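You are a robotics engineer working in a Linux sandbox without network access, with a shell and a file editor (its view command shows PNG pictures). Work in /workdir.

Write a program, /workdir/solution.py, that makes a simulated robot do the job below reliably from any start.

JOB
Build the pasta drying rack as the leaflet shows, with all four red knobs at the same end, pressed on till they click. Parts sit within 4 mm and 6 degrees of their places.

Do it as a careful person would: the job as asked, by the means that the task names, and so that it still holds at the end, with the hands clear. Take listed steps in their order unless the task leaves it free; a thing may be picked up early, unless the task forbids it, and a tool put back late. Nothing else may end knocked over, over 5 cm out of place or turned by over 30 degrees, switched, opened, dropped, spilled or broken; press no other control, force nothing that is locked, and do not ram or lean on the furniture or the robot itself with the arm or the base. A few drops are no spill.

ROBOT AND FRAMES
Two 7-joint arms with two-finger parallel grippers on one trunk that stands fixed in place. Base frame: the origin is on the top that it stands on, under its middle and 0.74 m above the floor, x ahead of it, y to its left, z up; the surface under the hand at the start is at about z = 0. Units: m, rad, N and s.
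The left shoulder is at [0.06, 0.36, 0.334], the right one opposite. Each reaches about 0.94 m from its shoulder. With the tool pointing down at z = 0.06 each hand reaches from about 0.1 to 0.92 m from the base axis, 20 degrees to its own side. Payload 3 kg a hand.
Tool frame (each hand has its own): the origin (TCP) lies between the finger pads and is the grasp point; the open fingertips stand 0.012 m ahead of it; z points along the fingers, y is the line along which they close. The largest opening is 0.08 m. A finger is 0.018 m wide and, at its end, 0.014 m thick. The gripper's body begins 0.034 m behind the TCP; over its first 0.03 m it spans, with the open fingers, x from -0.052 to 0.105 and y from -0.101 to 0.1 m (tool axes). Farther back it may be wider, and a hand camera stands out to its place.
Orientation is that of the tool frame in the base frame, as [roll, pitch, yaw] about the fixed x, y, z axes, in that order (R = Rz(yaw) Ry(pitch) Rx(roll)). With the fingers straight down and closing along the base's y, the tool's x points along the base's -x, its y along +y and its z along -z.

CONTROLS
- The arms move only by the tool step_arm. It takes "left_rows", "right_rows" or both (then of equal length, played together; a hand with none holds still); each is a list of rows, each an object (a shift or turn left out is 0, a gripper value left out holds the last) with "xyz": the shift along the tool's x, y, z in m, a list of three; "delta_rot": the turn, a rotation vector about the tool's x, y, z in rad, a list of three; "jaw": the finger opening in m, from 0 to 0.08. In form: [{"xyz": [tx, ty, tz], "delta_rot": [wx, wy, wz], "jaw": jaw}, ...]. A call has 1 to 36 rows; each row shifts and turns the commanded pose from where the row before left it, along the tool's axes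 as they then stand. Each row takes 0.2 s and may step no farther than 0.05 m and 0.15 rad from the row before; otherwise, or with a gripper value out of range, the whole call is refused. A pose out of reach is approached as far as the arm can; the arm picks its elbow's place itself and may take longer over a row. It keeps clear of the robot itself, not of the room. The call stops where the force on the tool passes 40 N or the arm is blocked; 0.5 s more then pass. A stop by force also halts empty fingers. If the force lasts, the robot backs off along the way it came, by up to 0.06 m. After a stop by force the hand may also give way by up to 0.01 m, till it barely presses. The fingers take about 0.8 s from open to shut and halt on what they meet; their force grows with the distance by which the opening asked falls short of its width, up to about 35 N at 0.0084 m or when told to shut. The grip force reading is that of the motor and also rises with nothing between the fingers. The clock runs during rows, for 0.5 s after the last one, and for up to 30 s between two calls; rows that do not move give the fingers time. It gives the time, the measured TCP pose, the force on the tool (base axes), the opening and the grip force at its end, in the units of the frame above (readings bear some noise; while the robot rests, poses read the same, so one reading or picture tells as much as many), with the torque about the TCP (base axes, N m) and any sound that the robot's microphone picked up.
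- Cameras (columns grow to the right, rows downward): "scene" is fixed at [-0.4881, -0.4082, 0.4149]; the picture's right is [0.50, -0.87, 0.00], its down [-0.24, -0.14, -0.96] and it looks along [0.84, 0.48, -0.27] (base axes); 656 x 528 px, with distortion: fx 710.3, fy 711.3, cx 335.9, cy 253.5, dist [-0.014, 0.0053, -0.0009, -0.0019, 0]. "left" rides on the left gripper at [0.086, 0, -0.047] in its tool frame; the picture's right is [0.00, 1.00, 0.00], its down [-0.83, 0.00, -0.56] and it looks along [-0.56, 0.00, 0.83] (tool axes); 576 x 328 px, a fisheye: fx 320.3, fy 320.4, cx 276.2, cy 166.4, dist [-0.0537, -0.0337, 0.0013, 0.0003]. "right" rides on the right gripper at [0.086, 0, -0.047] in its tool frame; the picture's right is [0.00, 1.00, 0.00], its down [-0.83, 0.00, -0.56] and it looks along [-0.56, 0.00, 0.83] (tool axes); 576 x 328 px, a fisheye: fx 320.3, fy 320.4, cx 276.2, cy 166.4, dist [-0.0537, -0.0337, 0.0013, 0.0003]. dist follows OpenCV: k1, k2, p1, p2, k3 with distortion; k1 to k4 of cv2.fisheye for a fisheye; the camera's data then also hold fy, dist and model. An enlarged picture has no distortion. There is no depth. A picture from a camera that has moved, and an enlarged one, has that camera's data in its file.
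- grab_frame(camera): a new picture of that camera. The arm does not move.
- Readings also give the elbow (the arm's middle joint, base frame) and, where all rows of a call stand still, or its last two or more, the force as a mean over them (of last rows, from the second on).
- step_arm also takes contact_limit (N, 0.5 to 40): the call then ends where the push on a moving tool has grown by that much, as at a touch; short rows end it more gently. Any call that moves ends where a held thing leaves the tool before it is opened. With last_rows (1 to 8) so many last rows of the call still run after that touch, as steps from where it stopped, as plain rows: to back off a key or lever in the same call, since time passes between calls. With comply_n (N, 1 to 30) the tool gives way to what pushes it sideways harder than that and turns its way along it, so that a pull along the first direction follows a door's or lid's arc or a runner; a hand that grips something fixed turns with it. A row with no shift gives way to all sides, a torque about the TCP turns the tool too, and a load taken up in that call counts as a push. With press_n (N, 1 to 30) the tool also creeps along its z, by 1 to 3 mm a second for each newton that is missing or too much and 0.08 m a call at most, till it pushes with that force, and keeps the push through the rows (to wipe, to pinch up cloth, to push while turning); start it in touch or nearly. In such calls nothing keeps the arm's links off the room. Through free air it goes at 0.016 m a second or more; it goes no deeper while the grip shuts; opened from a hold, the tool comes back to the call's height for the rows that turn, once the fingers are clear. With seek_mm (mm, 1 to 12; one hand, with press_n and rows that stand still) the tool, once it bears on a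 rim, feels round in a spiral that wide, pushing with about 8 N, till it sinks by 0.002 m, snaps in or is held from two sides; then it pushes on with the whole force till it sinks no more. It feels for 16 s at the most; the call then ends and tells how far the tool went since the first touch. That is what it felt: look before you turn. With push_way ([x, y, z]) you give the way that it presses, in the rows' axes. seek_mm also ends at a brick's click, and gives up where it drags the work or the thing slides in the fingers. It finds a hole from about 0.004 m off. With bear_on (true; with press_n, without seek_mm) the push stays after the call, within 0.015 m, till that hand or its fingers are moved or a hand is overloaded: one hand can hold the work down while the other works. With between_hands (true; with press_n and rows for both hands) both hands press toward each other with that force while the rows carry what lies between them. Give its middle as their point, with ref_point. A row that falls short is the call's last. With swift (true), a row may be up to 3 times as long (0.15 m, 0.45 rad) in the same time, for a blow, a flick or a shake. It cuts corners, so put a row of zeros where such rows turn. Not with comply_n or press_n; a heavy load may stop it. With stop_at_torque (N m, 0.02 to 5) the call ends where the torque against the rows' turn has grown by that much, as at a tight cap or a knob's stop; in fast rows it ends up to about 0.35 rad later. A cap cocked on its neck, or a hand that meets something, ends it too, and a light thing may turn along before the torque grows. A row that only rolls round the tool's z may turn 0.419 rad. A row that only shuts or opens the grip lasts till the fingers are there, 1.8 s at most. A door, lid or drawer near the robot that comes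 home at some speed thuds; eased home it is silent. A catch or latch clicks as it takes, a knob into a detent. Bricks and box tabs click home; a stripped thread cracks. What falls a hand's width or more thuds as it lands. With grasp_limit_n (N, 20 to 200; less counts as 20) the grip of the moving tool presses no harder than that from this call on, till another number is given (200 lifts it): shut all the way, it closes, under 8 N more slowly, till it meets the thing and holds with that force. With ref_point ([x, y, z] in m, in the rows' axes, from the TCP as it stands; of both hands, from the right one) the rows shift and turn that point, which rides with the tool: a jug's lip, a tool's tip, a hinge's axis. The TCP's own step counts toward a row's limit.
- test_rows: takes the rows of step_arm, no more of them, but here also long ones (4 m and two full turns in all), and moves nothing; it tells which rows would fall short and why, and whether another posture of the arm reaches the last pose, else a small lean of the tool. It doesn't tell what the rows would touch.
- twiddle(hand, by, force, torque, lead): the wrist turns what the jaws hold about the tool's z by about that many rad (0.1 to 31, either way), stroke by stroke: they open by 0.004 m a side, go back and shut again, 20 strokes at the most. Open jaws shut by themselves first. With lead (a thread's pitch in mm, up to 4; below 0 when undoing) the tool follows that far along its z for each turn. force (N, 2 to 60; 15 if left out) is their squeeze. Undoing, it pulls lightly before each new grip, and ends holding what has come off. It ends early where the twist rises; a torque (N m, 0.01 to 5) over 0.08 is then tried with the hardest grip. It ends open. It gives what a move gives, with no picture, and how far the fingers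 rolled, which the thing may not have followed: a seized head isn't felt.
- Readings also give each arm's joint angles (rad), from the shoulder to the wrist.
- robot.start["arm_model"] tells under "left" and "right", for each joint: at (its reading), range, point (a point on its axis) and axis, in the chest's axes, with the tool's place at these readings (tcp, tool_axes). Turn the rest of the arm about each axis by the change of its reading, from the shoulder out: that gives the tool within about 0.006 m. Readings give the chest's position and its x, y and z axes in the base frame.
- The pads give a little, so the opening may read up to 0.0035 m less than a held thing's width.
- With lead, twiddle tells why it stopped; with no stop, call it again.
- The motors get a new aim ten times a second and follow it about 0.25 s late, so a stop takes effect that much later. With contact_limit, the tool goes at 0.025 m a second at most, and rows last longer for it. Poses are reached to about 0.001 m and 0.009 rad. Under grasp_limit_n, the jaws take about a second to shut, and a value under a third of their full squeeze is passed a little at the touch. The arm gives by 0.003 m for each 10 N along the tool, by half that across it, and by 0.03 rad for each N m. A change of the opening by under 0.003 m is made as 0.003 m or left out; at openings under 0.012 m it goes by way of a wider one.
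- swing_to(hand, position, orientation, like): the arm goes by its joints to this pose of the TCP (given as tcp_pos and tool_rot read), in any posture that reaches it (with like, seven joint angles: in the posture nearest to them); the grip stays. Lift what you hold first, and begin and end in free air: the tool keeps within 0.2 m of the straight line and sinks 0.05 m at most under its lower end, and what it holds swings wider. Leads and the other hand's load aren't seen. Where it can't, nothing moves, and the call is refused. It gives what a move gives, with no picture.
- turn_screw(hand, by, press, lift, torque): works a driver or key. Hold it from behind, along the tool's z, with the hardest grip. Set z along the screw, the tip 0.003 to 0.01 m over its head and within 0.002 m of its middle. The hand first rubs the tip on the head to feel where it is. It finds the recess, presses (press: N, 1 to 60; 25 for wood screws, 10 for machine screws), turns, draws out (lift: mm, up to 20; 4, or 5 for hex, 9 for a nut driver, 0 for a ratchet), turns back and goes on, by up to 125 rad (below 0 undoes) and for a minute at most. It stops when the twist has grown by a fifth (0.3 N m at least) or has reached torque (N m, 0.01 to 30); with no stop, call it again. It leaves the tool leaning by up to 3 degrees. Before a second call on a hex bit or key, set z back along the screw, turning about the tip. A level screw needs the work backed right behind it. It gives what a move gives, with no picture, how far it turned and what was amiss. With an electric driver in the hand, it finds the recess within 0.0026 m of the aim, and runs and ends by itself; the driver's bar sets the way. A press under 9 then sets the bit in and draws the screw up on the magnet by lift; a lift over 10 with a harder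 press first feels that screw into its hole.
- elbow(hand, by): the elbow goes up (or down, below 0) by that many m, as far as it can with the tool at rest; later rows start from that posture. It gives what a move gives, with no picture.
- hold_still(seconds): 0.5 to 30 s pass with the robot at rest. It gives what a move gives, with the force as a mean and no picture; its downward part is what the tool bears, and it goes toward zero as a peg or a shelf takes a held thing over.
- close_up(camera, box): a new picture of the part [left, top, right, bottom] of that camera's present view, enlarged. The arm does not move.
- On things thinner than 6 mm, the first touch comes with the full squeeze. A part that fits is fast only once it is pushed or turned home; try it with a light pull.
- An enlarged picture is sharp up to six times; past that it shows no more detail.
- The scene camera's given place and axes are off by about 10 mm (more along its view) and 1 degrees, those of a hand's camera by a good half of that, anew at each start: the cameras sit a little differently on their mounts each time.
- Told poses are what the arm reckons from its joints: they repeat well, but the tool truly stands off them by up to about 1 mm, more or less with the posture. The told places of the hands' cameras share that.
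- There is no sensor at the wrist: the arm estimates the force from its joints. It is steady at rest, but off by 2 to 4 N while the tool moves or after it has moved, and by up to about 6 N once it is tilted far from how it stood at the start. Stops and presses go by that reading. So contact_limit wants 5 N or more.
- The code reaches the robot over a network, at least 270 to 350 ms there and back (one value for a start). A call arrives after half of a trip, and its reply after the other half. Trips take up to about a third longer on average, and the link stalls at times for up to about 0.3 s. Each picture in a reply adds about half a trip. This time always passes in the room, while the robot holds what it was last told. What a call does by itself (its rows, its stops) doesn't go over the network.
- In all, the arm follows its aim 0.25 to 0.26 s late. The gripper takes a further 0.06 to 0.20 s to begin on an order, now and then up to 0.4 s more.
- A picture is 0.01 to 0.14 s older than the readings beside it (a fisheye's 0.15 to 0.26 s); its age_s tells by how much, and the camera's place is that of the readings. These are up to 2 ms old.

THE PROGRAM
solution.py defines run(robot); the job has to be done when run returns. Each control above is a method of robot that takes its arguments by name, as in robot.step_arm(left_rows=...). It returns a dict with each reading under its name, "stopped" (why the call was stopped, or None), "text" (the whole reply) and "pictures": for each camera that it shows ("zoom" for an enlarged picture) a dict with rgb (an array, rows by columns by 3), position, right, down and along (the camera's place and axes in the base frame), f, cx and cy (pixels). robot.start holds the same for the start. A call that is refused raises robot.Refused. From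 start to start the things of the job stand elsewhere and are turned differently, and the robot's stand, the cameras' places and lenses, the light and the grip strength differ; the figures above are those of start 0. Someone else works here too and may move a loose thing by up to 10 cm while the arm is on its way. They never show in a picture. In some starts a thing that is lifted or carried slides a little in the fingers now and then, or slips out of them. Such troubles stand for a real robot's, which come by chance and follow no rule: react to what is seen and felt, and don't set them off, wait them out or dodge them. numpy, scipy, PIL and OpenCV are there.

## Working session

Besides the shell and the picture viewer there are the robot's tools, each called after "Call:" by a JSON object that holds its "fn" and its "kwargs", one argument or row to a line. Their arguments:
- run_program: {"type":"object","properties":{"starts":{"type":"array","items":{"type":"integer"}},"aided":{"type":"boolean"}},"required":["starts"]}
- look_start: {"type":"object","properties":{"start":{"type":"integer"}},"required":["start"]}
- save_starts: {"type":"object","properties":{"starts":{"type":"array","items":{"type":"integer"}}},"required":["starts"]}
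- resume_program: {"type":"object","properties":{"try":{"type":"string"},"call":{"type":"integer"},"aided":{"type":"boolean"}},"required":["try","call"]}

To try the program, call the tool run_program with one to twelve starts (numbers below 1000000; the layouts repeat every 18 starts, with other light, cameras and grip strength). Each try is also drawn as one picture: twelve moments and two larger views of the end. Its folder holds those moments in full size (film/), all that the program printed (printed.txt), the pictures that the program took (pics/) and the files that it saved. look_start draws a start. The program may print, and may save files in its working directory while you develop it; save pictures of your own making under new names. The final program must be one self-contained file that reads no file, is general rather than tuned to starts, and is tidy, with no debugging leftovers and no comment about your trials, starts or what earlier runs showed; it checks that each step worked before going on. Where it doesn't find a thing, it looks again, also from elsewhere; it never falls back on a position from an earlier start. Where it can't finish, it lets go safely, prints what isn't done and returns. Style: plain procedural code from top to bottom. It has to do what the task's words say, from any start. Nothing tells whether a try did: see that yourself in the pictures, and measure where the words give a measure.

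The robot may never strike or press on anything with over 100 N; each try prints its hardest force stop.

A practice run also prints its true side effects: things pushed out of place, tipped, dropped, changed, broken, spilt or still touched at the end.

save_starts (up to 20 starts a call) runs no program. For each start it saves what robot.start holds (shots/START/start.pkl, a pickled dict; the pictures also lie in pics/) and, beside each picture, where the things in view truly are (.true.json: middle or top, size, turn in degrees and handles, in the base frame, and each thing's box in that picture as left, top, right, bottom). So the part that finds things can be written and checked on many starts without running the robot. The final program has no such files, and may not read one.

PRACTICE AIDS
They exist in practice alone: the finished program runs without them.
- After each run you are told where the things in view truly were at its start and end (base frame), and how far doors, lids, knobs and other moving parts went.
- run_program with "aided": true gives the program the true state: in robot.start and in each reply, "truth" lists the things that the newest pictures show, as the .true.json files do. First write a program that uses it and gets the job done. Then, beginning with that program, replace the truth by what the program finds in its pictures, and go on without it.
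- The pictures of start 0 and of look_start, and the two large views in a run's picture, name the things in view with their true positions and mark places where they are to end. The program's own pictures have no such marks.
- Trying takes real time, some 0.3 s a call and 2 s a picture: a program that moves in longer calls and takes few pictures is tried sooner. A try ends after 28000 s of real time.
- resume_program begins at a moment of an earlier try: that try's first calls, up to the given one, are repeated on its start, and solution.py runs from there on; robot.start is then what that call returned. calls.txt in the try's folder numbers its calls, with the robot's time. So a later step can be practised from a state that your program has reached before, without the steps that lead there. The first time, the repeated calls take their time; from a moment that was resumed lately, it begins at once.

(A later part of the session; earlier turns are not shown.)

Call:
{"fn": "run_program", "kwargs": {
  "starts": [19,20,23,27,28,33],
  "aided": true
}}

```text
start 19: the program ran to its end; ended at 39 s after 27 calls; force stops 0; side effects: none; picture: runs/008_start19/film.png
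truly, at the start (base frame, m): pasta rack base middle [0.352, 0.095, 0.019], turned -175.0 degrees; flour tray middle [0.425, -0.042, 0.018], turned 167.0 degrees; rack upright middle [0.389, -0.209, 0.094], turned -73.0 degrees; rack upright middle [0.407, -0.272, 0.094], turned -73.0 degrees; drying rod middle [0.237, 0.499, 0.027], turned 157.0 degrees; drying rod middle [0.284, 0.479, 0.027], turned 157.0 degrees; drying rod middle [0.33, 0.46, 0.027], turned 157.0 degrees; drying rod middle [0.376, 0.44, 0.027], turned -23.0 degrees; rod knob middle [0.266, -0.094, 0.021], turned 16.0 degrees; rod knob middle [0.283, -0.152, 0.021], turned 16.0 degrees; rod knob middle [0.323, -0.077, 0.021], turned 16.0 degrees; rod knob middle [0.34, -0.135, 0.021], turned 16.0 degrees; pasta rack leaflet middle [0.596, 0.356, 0.133], turned -90.0 degrees; upright board middle [0.376, -0.166, 0.015], turned -73.0 degrees; rod board middle [0.307, 0.47, 0.014], turned -113.0 degrees
truly, at the end (base frame, m): pasta rack base middle [0.352, 0.095, 0.019], turned -175.0 degrees; flour tray middle [0.425, -0.042, 0.018], turned 167.0 degrees; rack upright middle [0.389, -0.209, 0.094], turned -73.0 degrees; rack upright middle [0.407, -0.272, 0.094], turned -73.0 degrees; drying rod middle [0.237, 0.499, 0.027], turned 157.0 degrees; drying rod middle [0.284, 0.479, 0.027], turned 157.0 degrees; drying rod middle [0.33, 0.46, 0.027], turned 157.0 degrees; drying rod middle [0.376, 0.44, 0.027], turned -23.0 degrees; rod knob middle [0.266, -0.094, 0.021], turned 16.0 degrees; rod knob middle [0.283, -0.152, 0.021], turned 16.0 degrees; rod knob middle [0.323, -0.077, 0.021], turned 16.0 degrees; rod knob middle [0.34, -0.135, 0.021], turned 16.0 degrees; pasta rack leaflet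 middle [0.596, 0.356, 0.133], turned -90.0 degrees

start 20: the program ran to its end; ended at 41 s after 28 calls; force stops 0; side effects: none; picture: runs/008_start20/film.png
truly, at the start (base frame, m): pasta rack base middle [0.237, -0.005, 0.019], turned 51.0 degrees; flour tray middle [0.393, -0.261, 0.018], turned -94.0 degrees; rack upright middle [0.315, -0.362, 0.094], turned -94.0 degrees; rack upright middle [0.31, -0.427, 0.094], turned -94.0 degrees; drying rod middle [0.242, 0.364, 0.027], turned 168.0 degrees; drying rod middle [0.291, 0.354, 0.027], turned 168.0 degrees; drying rod middle [0.34, 0.343, 0.027], turned 168.0 degrees; drying rod middle [0.389, 0.332, 0.027], turned -12.0 degrees; rod knob middle [0.242, -0.211, 0.021], turned -5.0 degrees; rod knob middle [0.237, -0.271, 0.021], turned -5.0 degrees; rod knob middle [0.301, -0.216, 0.021], turned -5.0 degrees; rod knob middle [0.297, -0.276, 0.021], turned -5.0 degrees; pasta rack leaflet middle [0.582, 0.263, 0.133], turned -88.0 degrees; upright board middle [0.319, -0.318, 0.015], turned -94.0 degrees; gingham napkin middle [0.326, -0.618, 0.021], its own corners [[0.291, -0.567, 0.0], [0.237, -0.638, 0.0], [0.437, -0.716, 0.0], [0.397, -0.549, 0.0]], 32% lying open
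truly, at the end (base frame, m): pasta rack base middle [0.237, -0.005, 0.019], turned 51.0 degrees; flour tray middle [0.393, -0.261, 0.018], turned -94.0 degrees; rack upright middle [0.315, -0.362, 0.094], turned -94.0 degrees; rack upright middle [0.31, -0.427, 0.094], turned -94.0 degrees; drying rod middle [0.242, 0.364, 0.027], turned 168.0 degrees; drying rod middle [0.291, 0.354, 0.027], turned 168.0 degrees; drying rod middle [0.34, 0.343, 0.027], turned 168.0 degrees; drying rod middle [0.389, 0.332, 0.027], turned -12.0 degrees; rod knob middle [0.242, -0.211, 0.021], turned -5.0 degrees; rod knob middle [0.237, -0.271, 0.021], turned -5.0 degrees; rod knob middle [0.301, -0.216, 0.021], turned -5.0 degrees; rod knob middle [0.297, -0.276, 0.021], turned -5.0 degrees; pasta rack leaflet middle [0.582, 0.263, 0.133], turned -88.0 degrees

start 23: the program ran to its end; ended at 40 s after 27 calls; force stops 0; side effects: none; picture: runs/008_start23/film.png
truly, at the start (base frame, m): pasta rack base middle [0.337, 0.195, 0.019], turned -99.0 degrees; flour tray middle [0.442, -0.021, 0.018], turned -126.0 degrees; rack upright middle [0.328, -0.16, 0.094], turned -90.0 degrees; rack upright middle [0.328, -0.225, 0.094], turned -90.0 degrees; drying rod middle [0.245, 0.563, 0.027], turned 174.0 degrees; drying rod middle [0.295, 0.557, 0.027], turned 174.0 degrees; drying rod middle [0.346, 0.552, 0.027], turned 174.0 degrees; drying rod middle [0.395, 0.547, 0.027], turned -6.0 degrees; rod knob middle [0.243, -0.015, 0.021], turned 0.0 degrees; rod knob middle [0.243, -0.075, 0.021], turned 0.0 degrees; rod knob middle [0.303, -0.015, 0.021], turned 0.0 degrees; rod knob middle [0.303, -0.075, 0.021], turned 0.0 degrees; pasta rack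 leaflet middle [0.596, 0.498, 0.133], turned -85.0 degrees; rod board middle [0.32, 0.555, 0.014], turned -96.0 degrees
truly, at the end (base frame, m): pasta rack base middle [0.337, 0.195, 0.019], turned -99.0 degrees; flour tray middle [0.442, -0.021, 0.018], turned -126.0 degrees; rack upright middle [0.328, -0.16, 0.094], turned -90.0 degrees; rack upright middle [0.328, -0.225, 0.094], turned -90.0 degrees; drying rod middle [0.245, 0.563, 0.027], turned 174.0 degrees; drying rod middle [0.295, 0.557, 0.027], turned 174.0 degrees; drying rod middle [0.346, 0.552, 0.027], turned 174.0 degrees; drying rod middle [0.395, 0.547, 0.027], turned -6.0 degrees; rod knob middle [0.243, -0.015, 0.021], turned 0.0 degrees; rod knob middle [0.243, -0.075, 0.021], turned 0.0 degrees; rod knob middle [0.303, -0.015, 0.021], turned 0.0 degrees; rod knob middle [0.303, -0.075, 0.021], turned 0.0 degrees; pasta rack leaflet middle [0.596, 0.498, 0.133], turned -85.0 degrees

start 27: the program ran to its end; ended at 38 s after 27 calls; force stops 0; side effects: none; picture: runs/008_start27/film.png
truly, at the start (base frame, m): pasta rack base middle [0.191, 0.157, 0.019], turned -166.0 degrees; flour tray middle [0.404, -0.114, 0.018], turned 83.0 degrees; rack upright middle [0.332, -0.206, 0.094], turned -107.0 degrees; rack upright middle [0.314, -0.268, 0.094], turned -107.0 degrees; drying rod middle [0.251, 0.443, 0.027], turned 170.0 degrees; drying rod middle [0.301, 0.435, 0.027], turned 170.0 degrees; drying rod middle [0.351, 0.426, 0.027], turned 170.0 degrees; drying rod middle [0.4, 0.418, 0.027], turned -10.0 degrees; rod knob middle [0.292, -0.043, 0.021], turned -17.0 degrees; rod knob middle [0.275, -0.1, 0.021], turned -17.0 degrees; rod knob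 middle [0.35, -0.06, 0.021], turned -17.0 degrees; rod knob middle [0.333, -0.117, 0.021], turned -17.0 degrees; pasta rack leaflet middle [0.574, 0.363, 0.133], turned -91.0 degrees; rod board middle [0.325, 0.43, 0.014], turned -100.0 degrees; upright board middle [0.345, -0.163, 0.015], turned -107.0 degrees
truly, at the end (base frame, m): pasta rack base middle [0.191, 0.157, 0.019], turned -166.0 degrees; flour tray middle [0.404, -0.114, 0.018], turned 83.0 degrees; rack upright middle [0.332, -0.206, 0.094], turned -107.0 degrees; rack upright middle [0.314, -0.268, 0.094], turned -107.0 degrees; drying rod middle [0.251, 0.443, 0.027], turned 170.0 degrees; drying rod middle [0.301, 0.435, 0.027], turned 170.0 degrees; drying rod middle [0.351, 0.426, 0.027], turned 170.0 degrees; drying rod middle [0.4, 0.418, 0.027], turned -10.0 degrees; rod knob middle [0.292, -0.043, 0.021], turned -17.0 degrees; rod knob middle [0.275, -0.1, 0.021], turned -17.0 degrees; rod knob middle [0.35, -0.06, 0.021], turned -17.0 degrees; rod knob middle [0.333, -0.117, 0.021], turned -17.0 degrees; pasta rack leaflet middle [0.574, 0.363, 0.133], turned -91.0 degrees

start 28: the program ran to its end; ended at 37 s after 27 calls; force stops 0; side effects: none; picture: runs/008_start28/film.png
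truly, at the start (base frame, m): pasta rack base middle [0.136, 0.159, 0.019], turned 180.0 degrees; flour tray middle [0.354, -0.048, 0.018], turned -121.0 degrees; rack upright middle [0.271, -0.214, 0.094], turned -89.0 degrees; rack upright middle [0.272, -0.279, 0.094], turned -89.0 degrees; drying rod middle [0.194, 0.472, 0.027], turned -175.0 degrees; drying rod middle [0.244, 0.477, 0.027], turned -175.0 degrees; drying rod middle [0.295, 0.481, 0.027], turned -175.0 degrees; drying rod middle [0.344, 0.485, 0.027], turned 5.0 degrees; rod knob middle [0.183, -0.071, 0.021], turned 1.0 degrees; rod knob middle [0.184, -0.131, 0.021], turned 1.0 degrees; rod knob middle [0.243, -0.07, 0.021], turned 1.0 degrees; rod knob middle [0.244, -0.13, 0.021], turned 1.0 degrees; pasta rack leaflet middle [0.553, 0.433, 0.133], turned -90.0 degrees; rod board middle [0.269, 0.479, 0.014], turned -85.0 degrees
truly, at the end (base frame, m): pasta rack base middle [0.136, 0.159, 0.019], turned 180.0 degrees; flour tray middle [0.354, -0.048, 0.018], turned -121.0 degrees; rack upright middle [0.271, -0.214, 0.094], turned -89.0 degrees; rack upright middle [0.272, -0.279, 0.094], turned -89.0 degrees; drying rod middle [0.194, 0.472, 0.027], turned -175.0 degrees; drying rod middle [0.244, 0.477, 0.027], turned -175.0 degrees; drying rod middle [0.295, 0.481, 0.027], turned -175.0 degrees; drying rod middle [0.344, 0.485, 0.027], turned 5.0 degrees; rod knob middle [0.183, -0.071, 0.021], turned 1.0 degrees; rod knob middle [0.184, -0.131, 0.021], turned 1.0 degrees; rod knob middle [0.243, -0.07, 0.021], turned 1.0 degrees; rod knob middle [0.244, -0.13, 0.021], turned 1.0 degrees; pasta rack leaflet middle [0.553, 0.433, 0.133], turned -90.0 degrees

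start 33: the program ran to its end; ended at 36 s after 26 calls; force stops 0; side effects: none; picture: runs/008_start33/film.png
truly, at the start (base frame, m): pasta rack base middle [0.339, -0.02, 0.019], turned 0.0 degrees; flour tray middle [0.432, -0.208, 0.018], turned -73.0 degrees; rack upright middle [0.326, -0.301, 0.094], turned -100.0 degrees; rack upright middle [0.315, -0.365, 0.094], turned -100.0 degrees; drying rod middle [0.257, 0.364, 0.027], turned -164.0 degrees; drying rod middle [0.306, 0.378, 0.027], turned -164.0 degrees; drying rod middle [0.355, 0.392, 0.027], turned -164.0 degrees; drying rod middle [0.402, 0.406, 0.027], turned 16.0 degrees; rod knob middle [0.266, -0.144, 0.021], turned -10.0 degrees; rod knob middle [0.256, -0.203, 0.021], turned -10.0 degrees; rod knob middle [0.326, -0.154, 0.021], turned -10.0 degrees; rod knob middle [0.316, -0.213, 0.021], turned -10.0 degrees; pasta rack leaflet middle [0.597, 0.302, 0.133], turned -93.0 degrees; upright board middle [0.334, -0.256, 0.015], turned -100.0 degrees; gingham napkin middle [0.326, -0.568, 0.021], its own corners [[0.291, -0.517, 0.0], [0.237, -0.588, 0.0], [0.437, -0.666, 0.0], [0.397, -0.499, 0.0]], 32% lying open
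truly, at the end (base frame, m): pasta rack base middle [0.339, -0.02, 0.019], turned 0.0 degrees; flour tray middle [0.432, -0.208, 0.018], turned -73.0 degrees; rack upright middle [0.326, -0.301, 0.094], turned -100.0 degrees; rack upright middle [0.315, -0.365, 0.094], turned -100.0 degrees; drying rod middle [0.257, 0.364, 0.027], turned -164.0 degrees; drying rod middle [0.306, 0.378, 0.027], turned -164.0 degrees; drying rod middle [0.355, 0.392, 0.027], turned -164.0 degrees; drying rod middle [0.402, 0.406, 0.027], turned 16.0 degrees; rod knob middle [0.266, -0.144, 0.021], turned -10.0 degrees; rod knob middle [0.256, -0.203, 0.021], turned -10.0 degrees; rod knob middle [0.326, -0.154, 0.021], turned -10.0 degrees; rod knob middle [0.316, -0.213, 0.021], turned -10.0 degrees; pasta rack leaflet middle [0.597, 0.302, 0.133], turned -93.0 degrees
```

```bash
cd /workdir; for d in runs/008*; do echo $d; grep -v set_jaw $d/trace.txt | cut -c1-250; done
```

```text
runs/008_start19
  #13 19.7s calibrate_on_fingers [left] -> True
T[81.7, 3.5, -47.6][-34.3, 0.7, 90.3]
  #23 31.7s calibrate_on_fingers [right] -> True
T[86.4, -0.2, -48.3][-34.9, -0.0, 90.4]
real 44 cpu 1 pics 11
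runs/008_start20
     #1 1.1s step_arm ['head pan, tilt: [-0.051, 1.15]']
     #2 2.4s step_arm ['head pan, tilt: [-0.051, 1.15]']
     #3 6.5s step_arm ['head pan, tilt: [-0.051, 1.15]']
     #4 8.1s swing_to ['head pan, tilt: [-0.051, 1.15]']
     #5 9.9s step_arm ['head pan, tilt: [-0.051, 1.15]']
     #6 11.3s swing_to ['head pan, tilt: [-0.051, 1.15]']
     #7 13.4s step_arm ['head pan, tilt: [-0.051, 1.15]']
     #9 15.7s step_arm ['head pan, tilt: [-0.051, 1.15]']
     #11 17.5s step_arm ['head pan, tilt: [-0.051, 1.15]']
     #13 19.5s step_arm ['head pan, tilt: [-0.051, 1.15]']
  #14 19.5s calibrate_on_fingers [left] -> True
T[82.9, 3.0, -47.1][-34.6, -0.1, 90.3]
     #16 24.5s step_arm ['head pan, tilt: [-0.051, 1.15]']
     #17 27.1s swing_to ['head pan, tilt: [-0.051, 1.15]']
     #19 29.4s step_arm ['head pan, tilt: [-0.051, 1.15]']
     #21 31.3s step_arm ['head pan, tilt: [-0.051, 1.15]']
     #23 33.2s step_arm ['head pan, tilt: [-0.051, 1.15]']
  #24 33.2s calibrate_on_fingers [right] -> True
T[86.6, 0.4, -41.9][-35.6, 0.0, 90.3]
     #26 38.9s step_arm ['head pan, tilt: [-0.051, 1.15]']
     #27 40.5s swing_to ['head pan, tilt: [-0.051, 1.15]']
real 46 cpu 2 pics 11
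runs/008_start23
  #13 19.1s calibrate_on_fingers [left] -> True
T[83.1, 2.5, -49.0][-34.1, -0.1, 90.1]
  #23 32.4s calibrate_on_fingers [right] -> True
T[87.6, -2.1, -44.0][-34.7, 0.0, 89.9]
real 43 cpu 2 pics 11
runs/008_start27
  #13 18.7s calibrate_on_fingers [left] -> True
T[80.8, -4.3, -38.1][-35.0, 0.3, 89.8]
  #23 30.7s calibrate_on_fingers [right] -> True
T[89.7, -3.6, -45.9][-34.5, -0.1, 90.3]
real 42 cpu 1 pics 11
runs/008_start28
  #13 18.4s calibrate_on_fingers [left] -> True
T[89.8, -1.9, -49.0][-34.4, -0.1, 89.9]
  #23 30.3s calibrate_on_fingers [right] -> True
T[88.2, -0.7, -52.4][-34.1, 0.2, 90.2]
real 40 cpu 1 pics 11
runs/008_start33
     #1 0.9s step_arm ['head pan, tilt: [0.073, 1.049]']
     #2 2.4s step_arm ['head pan, tilt: [0.073, 1.049]']
     #3 6.1s step_arm ['head pan, tilt: [0.073, 1.049]']
     #4 7.6s swing_to ['head pan, tilt: [0.073, 1.049]']
     #5 9.7s step_arm ['head pan, tilt: [0.073, 1.049]']
     #6 11.8s step_arm ['head pan, tilt: [0.073, 1.049]']
     #8 14.0s step_arm ['head pan, tilt: [0.073, 1.049]']
     #10 16.1s step_arm ['head pan, tilt: [0.073, 1.049]']
     #12 18.1s step_arm ['head pan, tilt: [0.073, 1.049]']
  #13 18.1s calibrate_on_fingers [left] -> True
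T[92.6, 0.5, -56.1][-34.4, -0.0, 90.2]
     #15 22.9s step_arm ['head pan, tilt: [0.073, 1.049]']
     #17 25.2s step_arm ['head pan, tilt: [0.073, 1.049]']
     #19 27.2s step_arm ['head pan, tilt: [0.073, 1.049]']
     #21 29.3s step_arm ['head pan, tilt: [0.073, 1.049]']
  #22 29.3s calibrate_on_fingers [right] -> True
T[84.0, -4.6, -44.9][-34.1, -0.5, 89.8]
     #24 33.7s step_arm ['head pan, tilt: [0.073, 1.049]']
     #25 35.6s swing_to ['head pan, tilt: [0.073, 1.049]']
real 39 cpu 1 pics 11
```

```bash
cd /workdir && ls . src dev tmp runs && cat src/a_geom.py
```

```text
.:
dev
pics
runs
shots
solution.py
src
start0
tmp

dev:
dbg.py
lib0.py
vis0.py
x0.py
x1.py
x2.py
x3.py
x4.py

runs:
002_start1
003_start0
004_start0
005_start8
006_start16
006_start4
006_start6
007_start13
008_start19
008_start20
008_start23
008_start27
008_start28
008_start33

src:
a_geom.py
b_motion.py
c_vision.py
y_begin.py

tmp:
c1.py
c2.py
c3.py
c4.py
c5.py
c6.py
cal.pkl
ey.pkl
fing.pkl
ik1.py
lay.py
layouts.pkl
m.png
mont.py
ov.py
ov.txt
ov0.png
ov1.png
ov2.png
"""Builds the pasta drying rack in the leaflet's order: base, uprights, tray, rods, knobs.

Parts are found with the hand cameras by fitting models of their edges. The right hand sets
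the base, the uprights, the tray and the knobs; the left hand threads the rods. While one hand
fits a part, the other one watches or backs it.

Poses are 4 x 4 matrices in the robot's base frame; angles in arguments are in degrees.
"""
from itertools import product
from types import SimpleNamespace

import cv2
import numpy as np
from numpy.linalg import inv, norm
from scipy.ndimage import gaussian_filter1d
from scipy.spatial.transform import Rotation

HANDS = ('left', 'right')
OTHER = {'left': 'right', 'right': 'left'}
SIDE = {'left': 1, 'right': -1}
OPEN = 0.08

S = SimpleNamespace()  # the robot, its readings and what is known of the table; see begin()


# ---------------------------------------------------------------- geometry

def frame(origin=(0, 0, 0), axes=np.eye(3)):
    pose = np.eye(4)
    pose[:3, :3], pose[:3, 3] = axes, origin
    return pose


def shift(x=0., y=0., z=0.):
    return frame((x, y, z))


def rotation(vector):
    return cv2.Rodrigues(np.array(vector, float))[0]


def turn(axis, degrees):
    return frame(axes=rotation(np.eye(3)['xyz'.index(axis)] * np.radians(degrees)))


def twist(six):
    return frame(six[:3], rotation(six[3:6]))


def gap(a, b):
    """The shift and the rotation vector that lead from pose a to pose b."""
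    return np.r_[b[:3, 3] - a[:3, 3], cv2.Rodrigues(b[:3, :3] @ a[:3, :3].T)[0].ravel()]


def apply(pose, points):
    return np.asarray(points, float) @ pose[:3, :3].T + pose[:3, 3]


def unit(vectors):
    return vectors / np.maximum(norm(vectors, axis=-1, keepdims=True), 1e-12)


def yaw_of(pose):
    return np.degrees(np.arctan2(pose[1, 0], pose[0, 0]))


def level(origin, yaw):
    return frame(origin) @ turn('z', yaw)


def downward(origin, heading, tilt=0., roll=0.):
    """A tool pose with the fingers down and the camera looking toward heading.

    tilt leans the wrist toward the heading, roll leans it to the right of the heading.
    """
    return level(origin, heading) @ turn('x', roll) @ turn('y', 180 + tilt)


def between(a, b, share):
    way = gap(a, b) * share
    return frame(a[:3, 3] + way[:3], rotation(way[3:]) @ a[:3, :3])


# ---------------------------------------------------------------- models of the parts
# An edge sample is a row: point, tangent, the normals of the two faces that meet there, and
# a radius for the outline of a cylinder. A block is a box given by two opposite corners.

def line(a, b, face=(0, 0, 0), other=(0, 0, 0), radius=0., every=0.003, inset=0.0015):
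    a, b = np.array(a, float), np.array(b, float)
    length, way = norm(b - a), unit(b - a)
    along = np.linspace(inset, length - inset, max(3, int(length / every)))
    return np.c_[a + along[:, None] * way, np.tile(np.r_[way, face, other, radius], (len(along), 1))]


def circle(x, radius, facing, y=0., hole=False, count=24):
    angle = np.arange(count) * 2 * np.pi / count
    out = np.c_[0 * angle, np.cos(angle), np.sin(angle)]
    face = np.tile([facing, 0, 0], (count, 1))
    return np.c_[(x, y, 0) + radius * out, np.cross([1, 0, 0], out), face, face if hole else out, 0 * angle]


def barrel(start, end, radius, every):
    return np.vstack([line((start, 0, 0), (end, 0, 0), radius=r, every=every) for r in (radius, -radius)])


def block_edges(block, every=0.003, inset=0.0015):
    corner, axis, lines = np.array(block, float), np.eye(3), []
    for i, s, t in product(range(3), (0, 1), (0, 1)):
        j, k = (i + 1) % 3, (i + 2) % 3
        foot = axis[j] * corner[s, j] + axis[k] * corner[t, k]
        lines.append(line(foot + axis[i] * corner[0, i], foot + axis[i] * corner[1, i],
                          axis[j] * (2 * s - 1), axis[k] * (2 * t - 1), every=every, inset=inset))
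    return np.vstack(lines)


def skin(blocks, every=0.013):
    """Points spread over the faces of blocks."""
    points = []
    for low, high in np.array(blocks):
        ticks = [np.linspace(a, b, 2 + int((b - a) / every)) for a, b in zip(low, high)]
        grid = np.array(list(product(*ticks)))
        points.append(grid[((grid == low) | (grid == high)).any(1)])
    return np.vstack(points)


def model(name, blocks, edges, hides=True):
    return SimpleNamespace(name=name, blocks=np.array(blocks), skin=skin(blocks),
                           edges=np.vstack(edges), hides=hides)


# The base's origin is the middle of its top; x runs along it, from the heads to the knobs.
BASE_TOP, SLOT_X, SLOT_DEPTH = 0.032, 0.09, 0.024
SLAB = ((-0.1248, -0.0598, -BASE_TOP), (0.1248, 0.0598, -0.0002))
BASE = model('base', [SLAB], [block_edges(SLAB, 0.004)]
             + [line((x + d, -0.02, -0.0002), (x + d, 0.02, -0.0002))
                for x in (-SLOT_X, SLOT_X) for d in (-0.0068, 0.0068)])

# An upright's origin is the middle of its row of holes; x runs through them.
HOLES, POST = (-0.066, -0.022, 0.022, 0.066), 0.15
BAR = ((-0.006, -0.085, -0.018), (0.006, 0.085, 0.018))
LEG = ((-0.006, -0.02, -POST + 0.0003), (0.006, 0.02, -0.018))
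T_EDGES = np.vstack([block_edges(BAR), block_edges(LEG)])
UPRIGHT = model('upright', [BAR, LEG],
                [T_EDGES[(abs(T_EDGES[:, 2] + 0.018) > 1e-4) | (abs(T_EDGES[:, 1]) > 0.021)]]
                + [circle(0.006 * s, 0.0055, s, y, True, 16) for s in (-1, 1) for y in HOLES])

# The tray's origin is the middle of its underside.
TRAY_HEIGHT = 0.016
PAN = ((-0.065, -0.025, 0.0005), (0.065, 0.025, TRAY_HEIGHT - 0.0005))
PAN_EDGES = block_edges(PAN, inset=0.007)
TRAY = model('tray', [PAN], [PAN_EDGES[PAN_EDGES[:, 5] == 0]])

# A rod's origin is the shoulder under its head; x runs to its tip.
SHAFT, HEAD = 0.206, 0.016
ROD = model('rod', [((0, -0.005, -0.005), (SHAFT, 0.005, 0.005)), ((-HEAD, -0.009, -0.009), (0, 0.009, 0.009))],
            [barrel(0.004, SHAFT - 0.002, 0.005, 0.003), barrel(0.003 - HEAD, 0, 0.0093, 0.001),
             circle(0, 0.0093, 1), circle(-HEAD, 0.0063, -1), circle(SHAFT, 0.003, 1, count=16)], False)

# A knob's origin is its middle; x runs from its mouth to its closed end.
KNOB_HALF, KNOB_RADIUS = 0.01, 0.011
KNOB = model('knob', [((-KNOB_HALF, -0.01, -0.01), (KNOB_HALF, 0.01, 0.01))],
             [barrel(-KNOB_HALF, 0.007, KNOB_RADIUS, 0.001), circle(-KNOB_HALF, KNOB_RADIUS, -1, count=48),
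              circle(KNOB_HALF, 0.008, 1, count=32)], False)

# The leaflet's origin is the middle of its foot; x runs along the foot and z up the leaning sheet.
LEAFLET_LEAN = 20
SHEET = ((-0.21, 0, 0), (0.21, 0.01, 0.285))
LEAFLET = model('leaflet', [SHEET, ((-0.21, 0, 0), (0.21, 0.17, 0.07)), ((-0.21, 0, 0), (0.21, 0.1, 0.2))],
                [block_edges(SHEET, 0.01)])

# The hand in its tool frame: palm, the boxes on its back and front, and a finger's sharp edges.
BODY = [((-0.021, -0.102, -0.1), (0.021, 0.102, -0.035)), ((-0.052, -0.018, -0.082), (-0.021, 0.018, -0.044)),
        ((0.07, -0.014, -0.082), (0.105, 0.014, -0.047)), ((0.021, -0.006, -0.1), (0.07, 0.006, -0.065)),
        ((-0.04, -0.09, -0.13), (0.04, 0.09, -0.1))]
BODY_SKIN = skin(BODY)
FINGER_LINES = 1e-3 * np.array([
    [(8.96, 9.47, 7.18), (9.23, 9.39, -7.59)], [(9.11, 14.26, 7.51), (9.33, 14.3, -7.98)],
    [(9.42, 16.23, -6.84), (10.56, 24.52, -21.03)], [(7.76, 2.24, 10.9), (8.43, 10.08, 10.5)],
    [(-6.5, 1.38, -6.18), (-6.81, 7.38, -6.2)], [(10.87, 10.79, -22.84), (10.65, 15.15, -22.58)]])


def finger_edges(opening):
    return np.vstack([line(*((ends + (0, opening / 2, 0)) * (1, side, 1)), every=0.0008, inset=0.0012)
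                      for ends in FINGER_LINES for side in (-1, 1)])


def finger_blocks(opening):
    finger = np.array([((-0.009, 0, -0.008), (0.009, 0.0145, 0.011)),
                       ((-0.01, 0.008, -0.016), (0.01, 0.021, -0.008)),
                       ((-0.0105, 0.01, -0.035), (0.0105, 0.026, -0.016))]) + (0, opening / 2, 0)
    return np.vstack([finger, np.sort(finger * (1, -1, 1), axis=1)])


def placed_blocks(items):
    """For (blocks, pose) pairs: each block's transform from the base frame, and its half size."""
    into = [inv(pose @ frame((low + high) / 2)) for blocks, pose in items for low, high in blocks]
    half = [(high - low) / 2 for blocks, pose in items for low, high in blocks]
    return np.reshape(into, (-1, 4, 4)), np.reshape(half, (-1, 1, 3))


def in_blocks(into, points):
    return points @ into[:, :3, :3].transpose(0, 2, 1) + into[:, None, :3, 3]
```

```bash
cd /workdir && cat src/b_motion.py
```

```text
# ---------------------------------------------------------------- readings

def call(control, **arguments):
    reply = getattr(S.robot, control)(**arguments)
    S.read.update(reply)
    return reply


def tool(hand):
    return frame(S.read[hand + '_tcp_pos'], Rotation.from_euler('xyz', S.read[hand + '_tool_rot']).as_matrix())


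def joints(hand):
    return np.array(S.read[hand + '_joint angles'])


def opening(hand):
    return S.read[hand + '_gripper_width']


def force(hand):
    return np.array(S.read[hand + '_wrist_force'])


def note(shape, pose, fitted=False):
    """Enters a thing in the list of what stands on the table."""
    thing = SimpleNamespace(shape=shape, pose=pose, fitted=fitted)
    S.things.append(thing)
    return thing


def forget(thing):
    S.things = [other for other in S.things if other is not thing]


def hand_blocks(hand):
    return np.vstack([BODY, finger_blocks(opening(hand))]), tool(hand)


# ---------------------------------------------------------------- reach and clearance

def forward(hand, angles):
    """The tool's pose, and a point on each joint's axis with that axis, at these joint angles."""
    arm, pose, points, axes = S.arm[hand], S.chest, [], []
    for axis, point, angle in zip(arm.axes, arm.points, angles - arm.at):
        points.append(apply(pose, point))
        axes.append(pose[:3, :3] @ axis)
        spin = rotation(axis * angle)
        pose = pose @ frame(point - spin @ point, spin)
    return pose @ arm.tool, np.array(points), np.array(axes)


def posture(hand, goal, angles=None):
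    """Joint angles with the elbow up that reach the goal with some room to spare, or None."""
    low, high = S.arm[hand].low, S.arm[hand].high
    if angles is None:
        wrist = apply(goal, (0, 0, -0.2)) - S.arm[hand].points[0]
        bearing, heading = np.arctan2(wrist[1], wrist[0]), np.arctan2(-goal[0, 1], goal[1, 1])
        middle = (low[6] + high[6]) / 2
        roll = (SIDE[hand] * (heading - bearing) - middle + np.pi) % (2 * np.pi) - np.pi + middle
        angles = np.array([-SIDE[hand] * bearing, -0.3, 0, 2.3, 0, 1.1, roll])
    for step in range(40):
        pose, points, axes = forward(hand, angles)
        error = gap(pose, goal)
        if step > 8 and norm(error) < 2e-4:
            return angles if norm((points[4] - points[0])[:2]) > 0.16 or points[4][2] > 0.5 else None
        jacobian = np.vstack([np.cross(axes, pose[:3, 3] - points).T, axes.T])
        inverse = jacobian.T @ inv(jacobian @ jacobian.T + 1e-4 * np.eye(6))
        wish = np.maximum(0, low + 0.3 - angles) - np.maximum(0, angles - high + 0.3)
        wish[2] -= 0.3 * angles[2]
        change = inverse @ error + (step < 8) * (wish - inverse @ jacobian @ wish)
        angles = np.clip(angles + change * 0.4 / max(0.4, abs(change).max()), low, high)
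    return None


def arm_balls(pose, points):
    """Middles and radii of balls that cover an arm from its foot to the hand's flange."""
    foot = points[0] * (1, 1, 0.2)
    links = ((foot, points[0], 0.085), (points[0], points[3], 0.08), (points[3], points[4], 0.075),
             (apply(pose, (0, 0, -0.14)), apply(pose, (0, 0, -0.26)), 0.05))
    return (np.vstack([np.linspace(a, b, 6) for a, b, _ in links]),
            np.repeat([radius for _, _, radius in links], 6))


def surroundings(hand, apart=()):
    """What this hand has to keep off, apart from the things named."""
    other = OTHER[hand]
    items = [(thing.shape.blocks, thing.pose) for thing in S.things if not any(thing is a for a in apart)]
    items.append(hand_blocks(other))
    if S.held[other]:
        items.append((S.held[other].shape.blocks, tool(other) @ S.held[other].pose))
    return placed_blocks(items) + arm_balls(*forward(other, joints(other))[:2])


def clearance(hand, angles, around, jaw, load=None):
    """The least distance of the arm, the hand and its load from their surroundings."""
    into, half, other_balls, other_radii = around
    pose, points, _ = forward(hand, angles)
    balls, radii = arm_balls(pose, points)
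    ends = [BODY_SKIN, skin(finger_blocks(jaw), 0.02)] + ([apply(load.pose, load.shape.skin)] if load else [])
    ends = apply(pose, np.vstack(ends))
    middles, sizes = np.vstack([ends, balls[9:]]), np.r_[np.zeros(len(ends)), radii[9:]]
    beyond = abs(in_blocks(into, middles)) - half
    to_things = norm(np.maximum(beyond, 0), axis=2) + np.minimum(beyond.max(2), 0) - sizes
    to_other = norm(middles - other_balls[:, None], axis=2) - other_radii[:, None] - sizes - 0.01
    to_own = norm(ends - balls[:6, None], axis=2) - radii[:6, None]
    to_mast = norm(middles[:, :2], axis=1) - sizes - 0.06
    to_wall = S.wall - middles[:, 0] - sizes
    return min(to_things.min(), to_other.min(), to_own.min(), to_mast.min(), to_wall.min(),
               (middles[:, 2] - sizes).min())


def reachable(hand, poses, jaw, load=None, apart=(), margin=0.003):
    """Whether the hand can stand at each of these poses in turn without touching anything."""
    around, angles = surroundings(hand, apart), None
    for pose in poses:
        angles = posture(hand, pose, angles)
        if angles is None or clearance(hand, angles, around, jaw, load) < margin:
            return False
    return True


# ---------------------------------------------------------------- moving

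def rows_between(a, b, step, spin):
    way = gap(a, b)
    count = int(np.ceil(max(1, norm(way[:3]) / step, norm(way[3:]) / spin)))
    poses = [between(a, b, i / count) for i in range(count + 1)]
    steps = [gap(frame(), inv(p) @ q) for p, q in zip(poses, poses[1:])]
    return [{'xyz': six[:3].tolist(), 'delta_rot': six[3:].tolist()} for six in steps]


def move(hand, *poses, step=0.02, spin=0.13, **options):
    """Goes straight through these poses; tells whether it got to the last one."""
    rows = sum((rows_between(a, b, step, spin) for a, b in zip((S.aim[hand],) + poses, poses)), [])
    for first in range(0, len(rows), 36):
        if call('step_arm', **{hand + '_rows': rows[first:first + 36]}, **options)['stopped']:
            break
    left_over = gap(tool(hand), poses[-1])
    arrived = not S.read['stopped'] and norm(left_over[:3]) < 0.004 and norm(left_over[3:]) < 0.03
    S.aim[hand] = poses[-1] if arrived else tool(hand)
    return arrived


def slide(hand, way, **options):
    return move(hand, frame(way) @ S.aim[hand], **options)


def set_jaw(hand, width, **options):
    call('step_arm', **{hand + '_rows': [{'jaw': width}]}, **options)
    return opening(hand)


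def swing(hand, goal, angles):
    try:
        call('swing_to', hand=hand, position=goal[:3, 3].tolist(), like=angles.tolist(),
             orientation=Rotation.from_matrix(goal[:3, :3]).as_euler('xyz').tolist())
    except S.robot.Refused:
        return False
    S.aim[hand] = tool(hand) if S.read['stopped'] else goal
    return not S.read['stopped']


def rest_pose(hand):
    return downward((0.38, 0.47 * SIDE[hand], 0.38), 0)


def route(hand, goal, end):
    """Tool poses along a clear way by the joints to the goal, as low as it can be, or None."""
    start, around = joints(hand), surroundings(hand)

    def room(angles):
        return clearance(hand, angles, around, opening(hand), S.held[hand])

    def over(pose, height, angles):
        lifts = (shift(out, 0, max(0, height - pose[2, 3])) @ pose for out in (0, 0.05))
        return next((a for a in (posture(hand, lift, angles) for lift in lifts) if a is not None), angles)

    def detours():
        yield []
        for height in np.arange(min(goal[2, 3], tool(hand)[2, 3]) + 0.05, 0.55, 0.06):
            first, last = over(tool(hand), height, start), over(goal, height, end)
            yield from ([first], [last], [first, last])
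        yield [first, posture(hand, rest_pose(hand)), last]

    at_start, at_end = room(start) - 0.002, room(end) - 0.002
    for stops in detours():
        legs = zip([start] + stops, stops + [end])
        way = np.vstack([np.linspace(a, b, 2 + int(abs(b - a).max() / 0.1))[1:] for a, b in legs])
        need = [min(0.015, at_start + 0.02 * abs(a - start).max(), at_end + 0.02 * abs(a - end).max()) for a in way]
        if all(room(angles) > least for angles, least in zip(way, need)):
            return [forward(hand, angles)[0] for angles in way[:-1]] + [goal]
    return None


def travel(hand, goal):
    """Takes the hand through free air to the goal; tells whether it got there."""
    end = posture(hand, goal)
    way = None if end is None else route(hand, goal, end)
    if way is None:
        return False
    arrived = move(hand, *way, step=0.045, spin=0.145)
    if S.read['stopped']:
        return False
    if norm(gap(tool(hand), goal)[:3]) < 0.05 and (not arrived or abs(joints(hand) - end).max() > 0.25):
        arrived = swing(hand, goal, end) or arrived
    return arrived


def park(hand):
    if norm(gap(tool(hand), rest_pose(hand))) > 0.03:
        return travel(hand, rest_pose(hand))
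    return True
```

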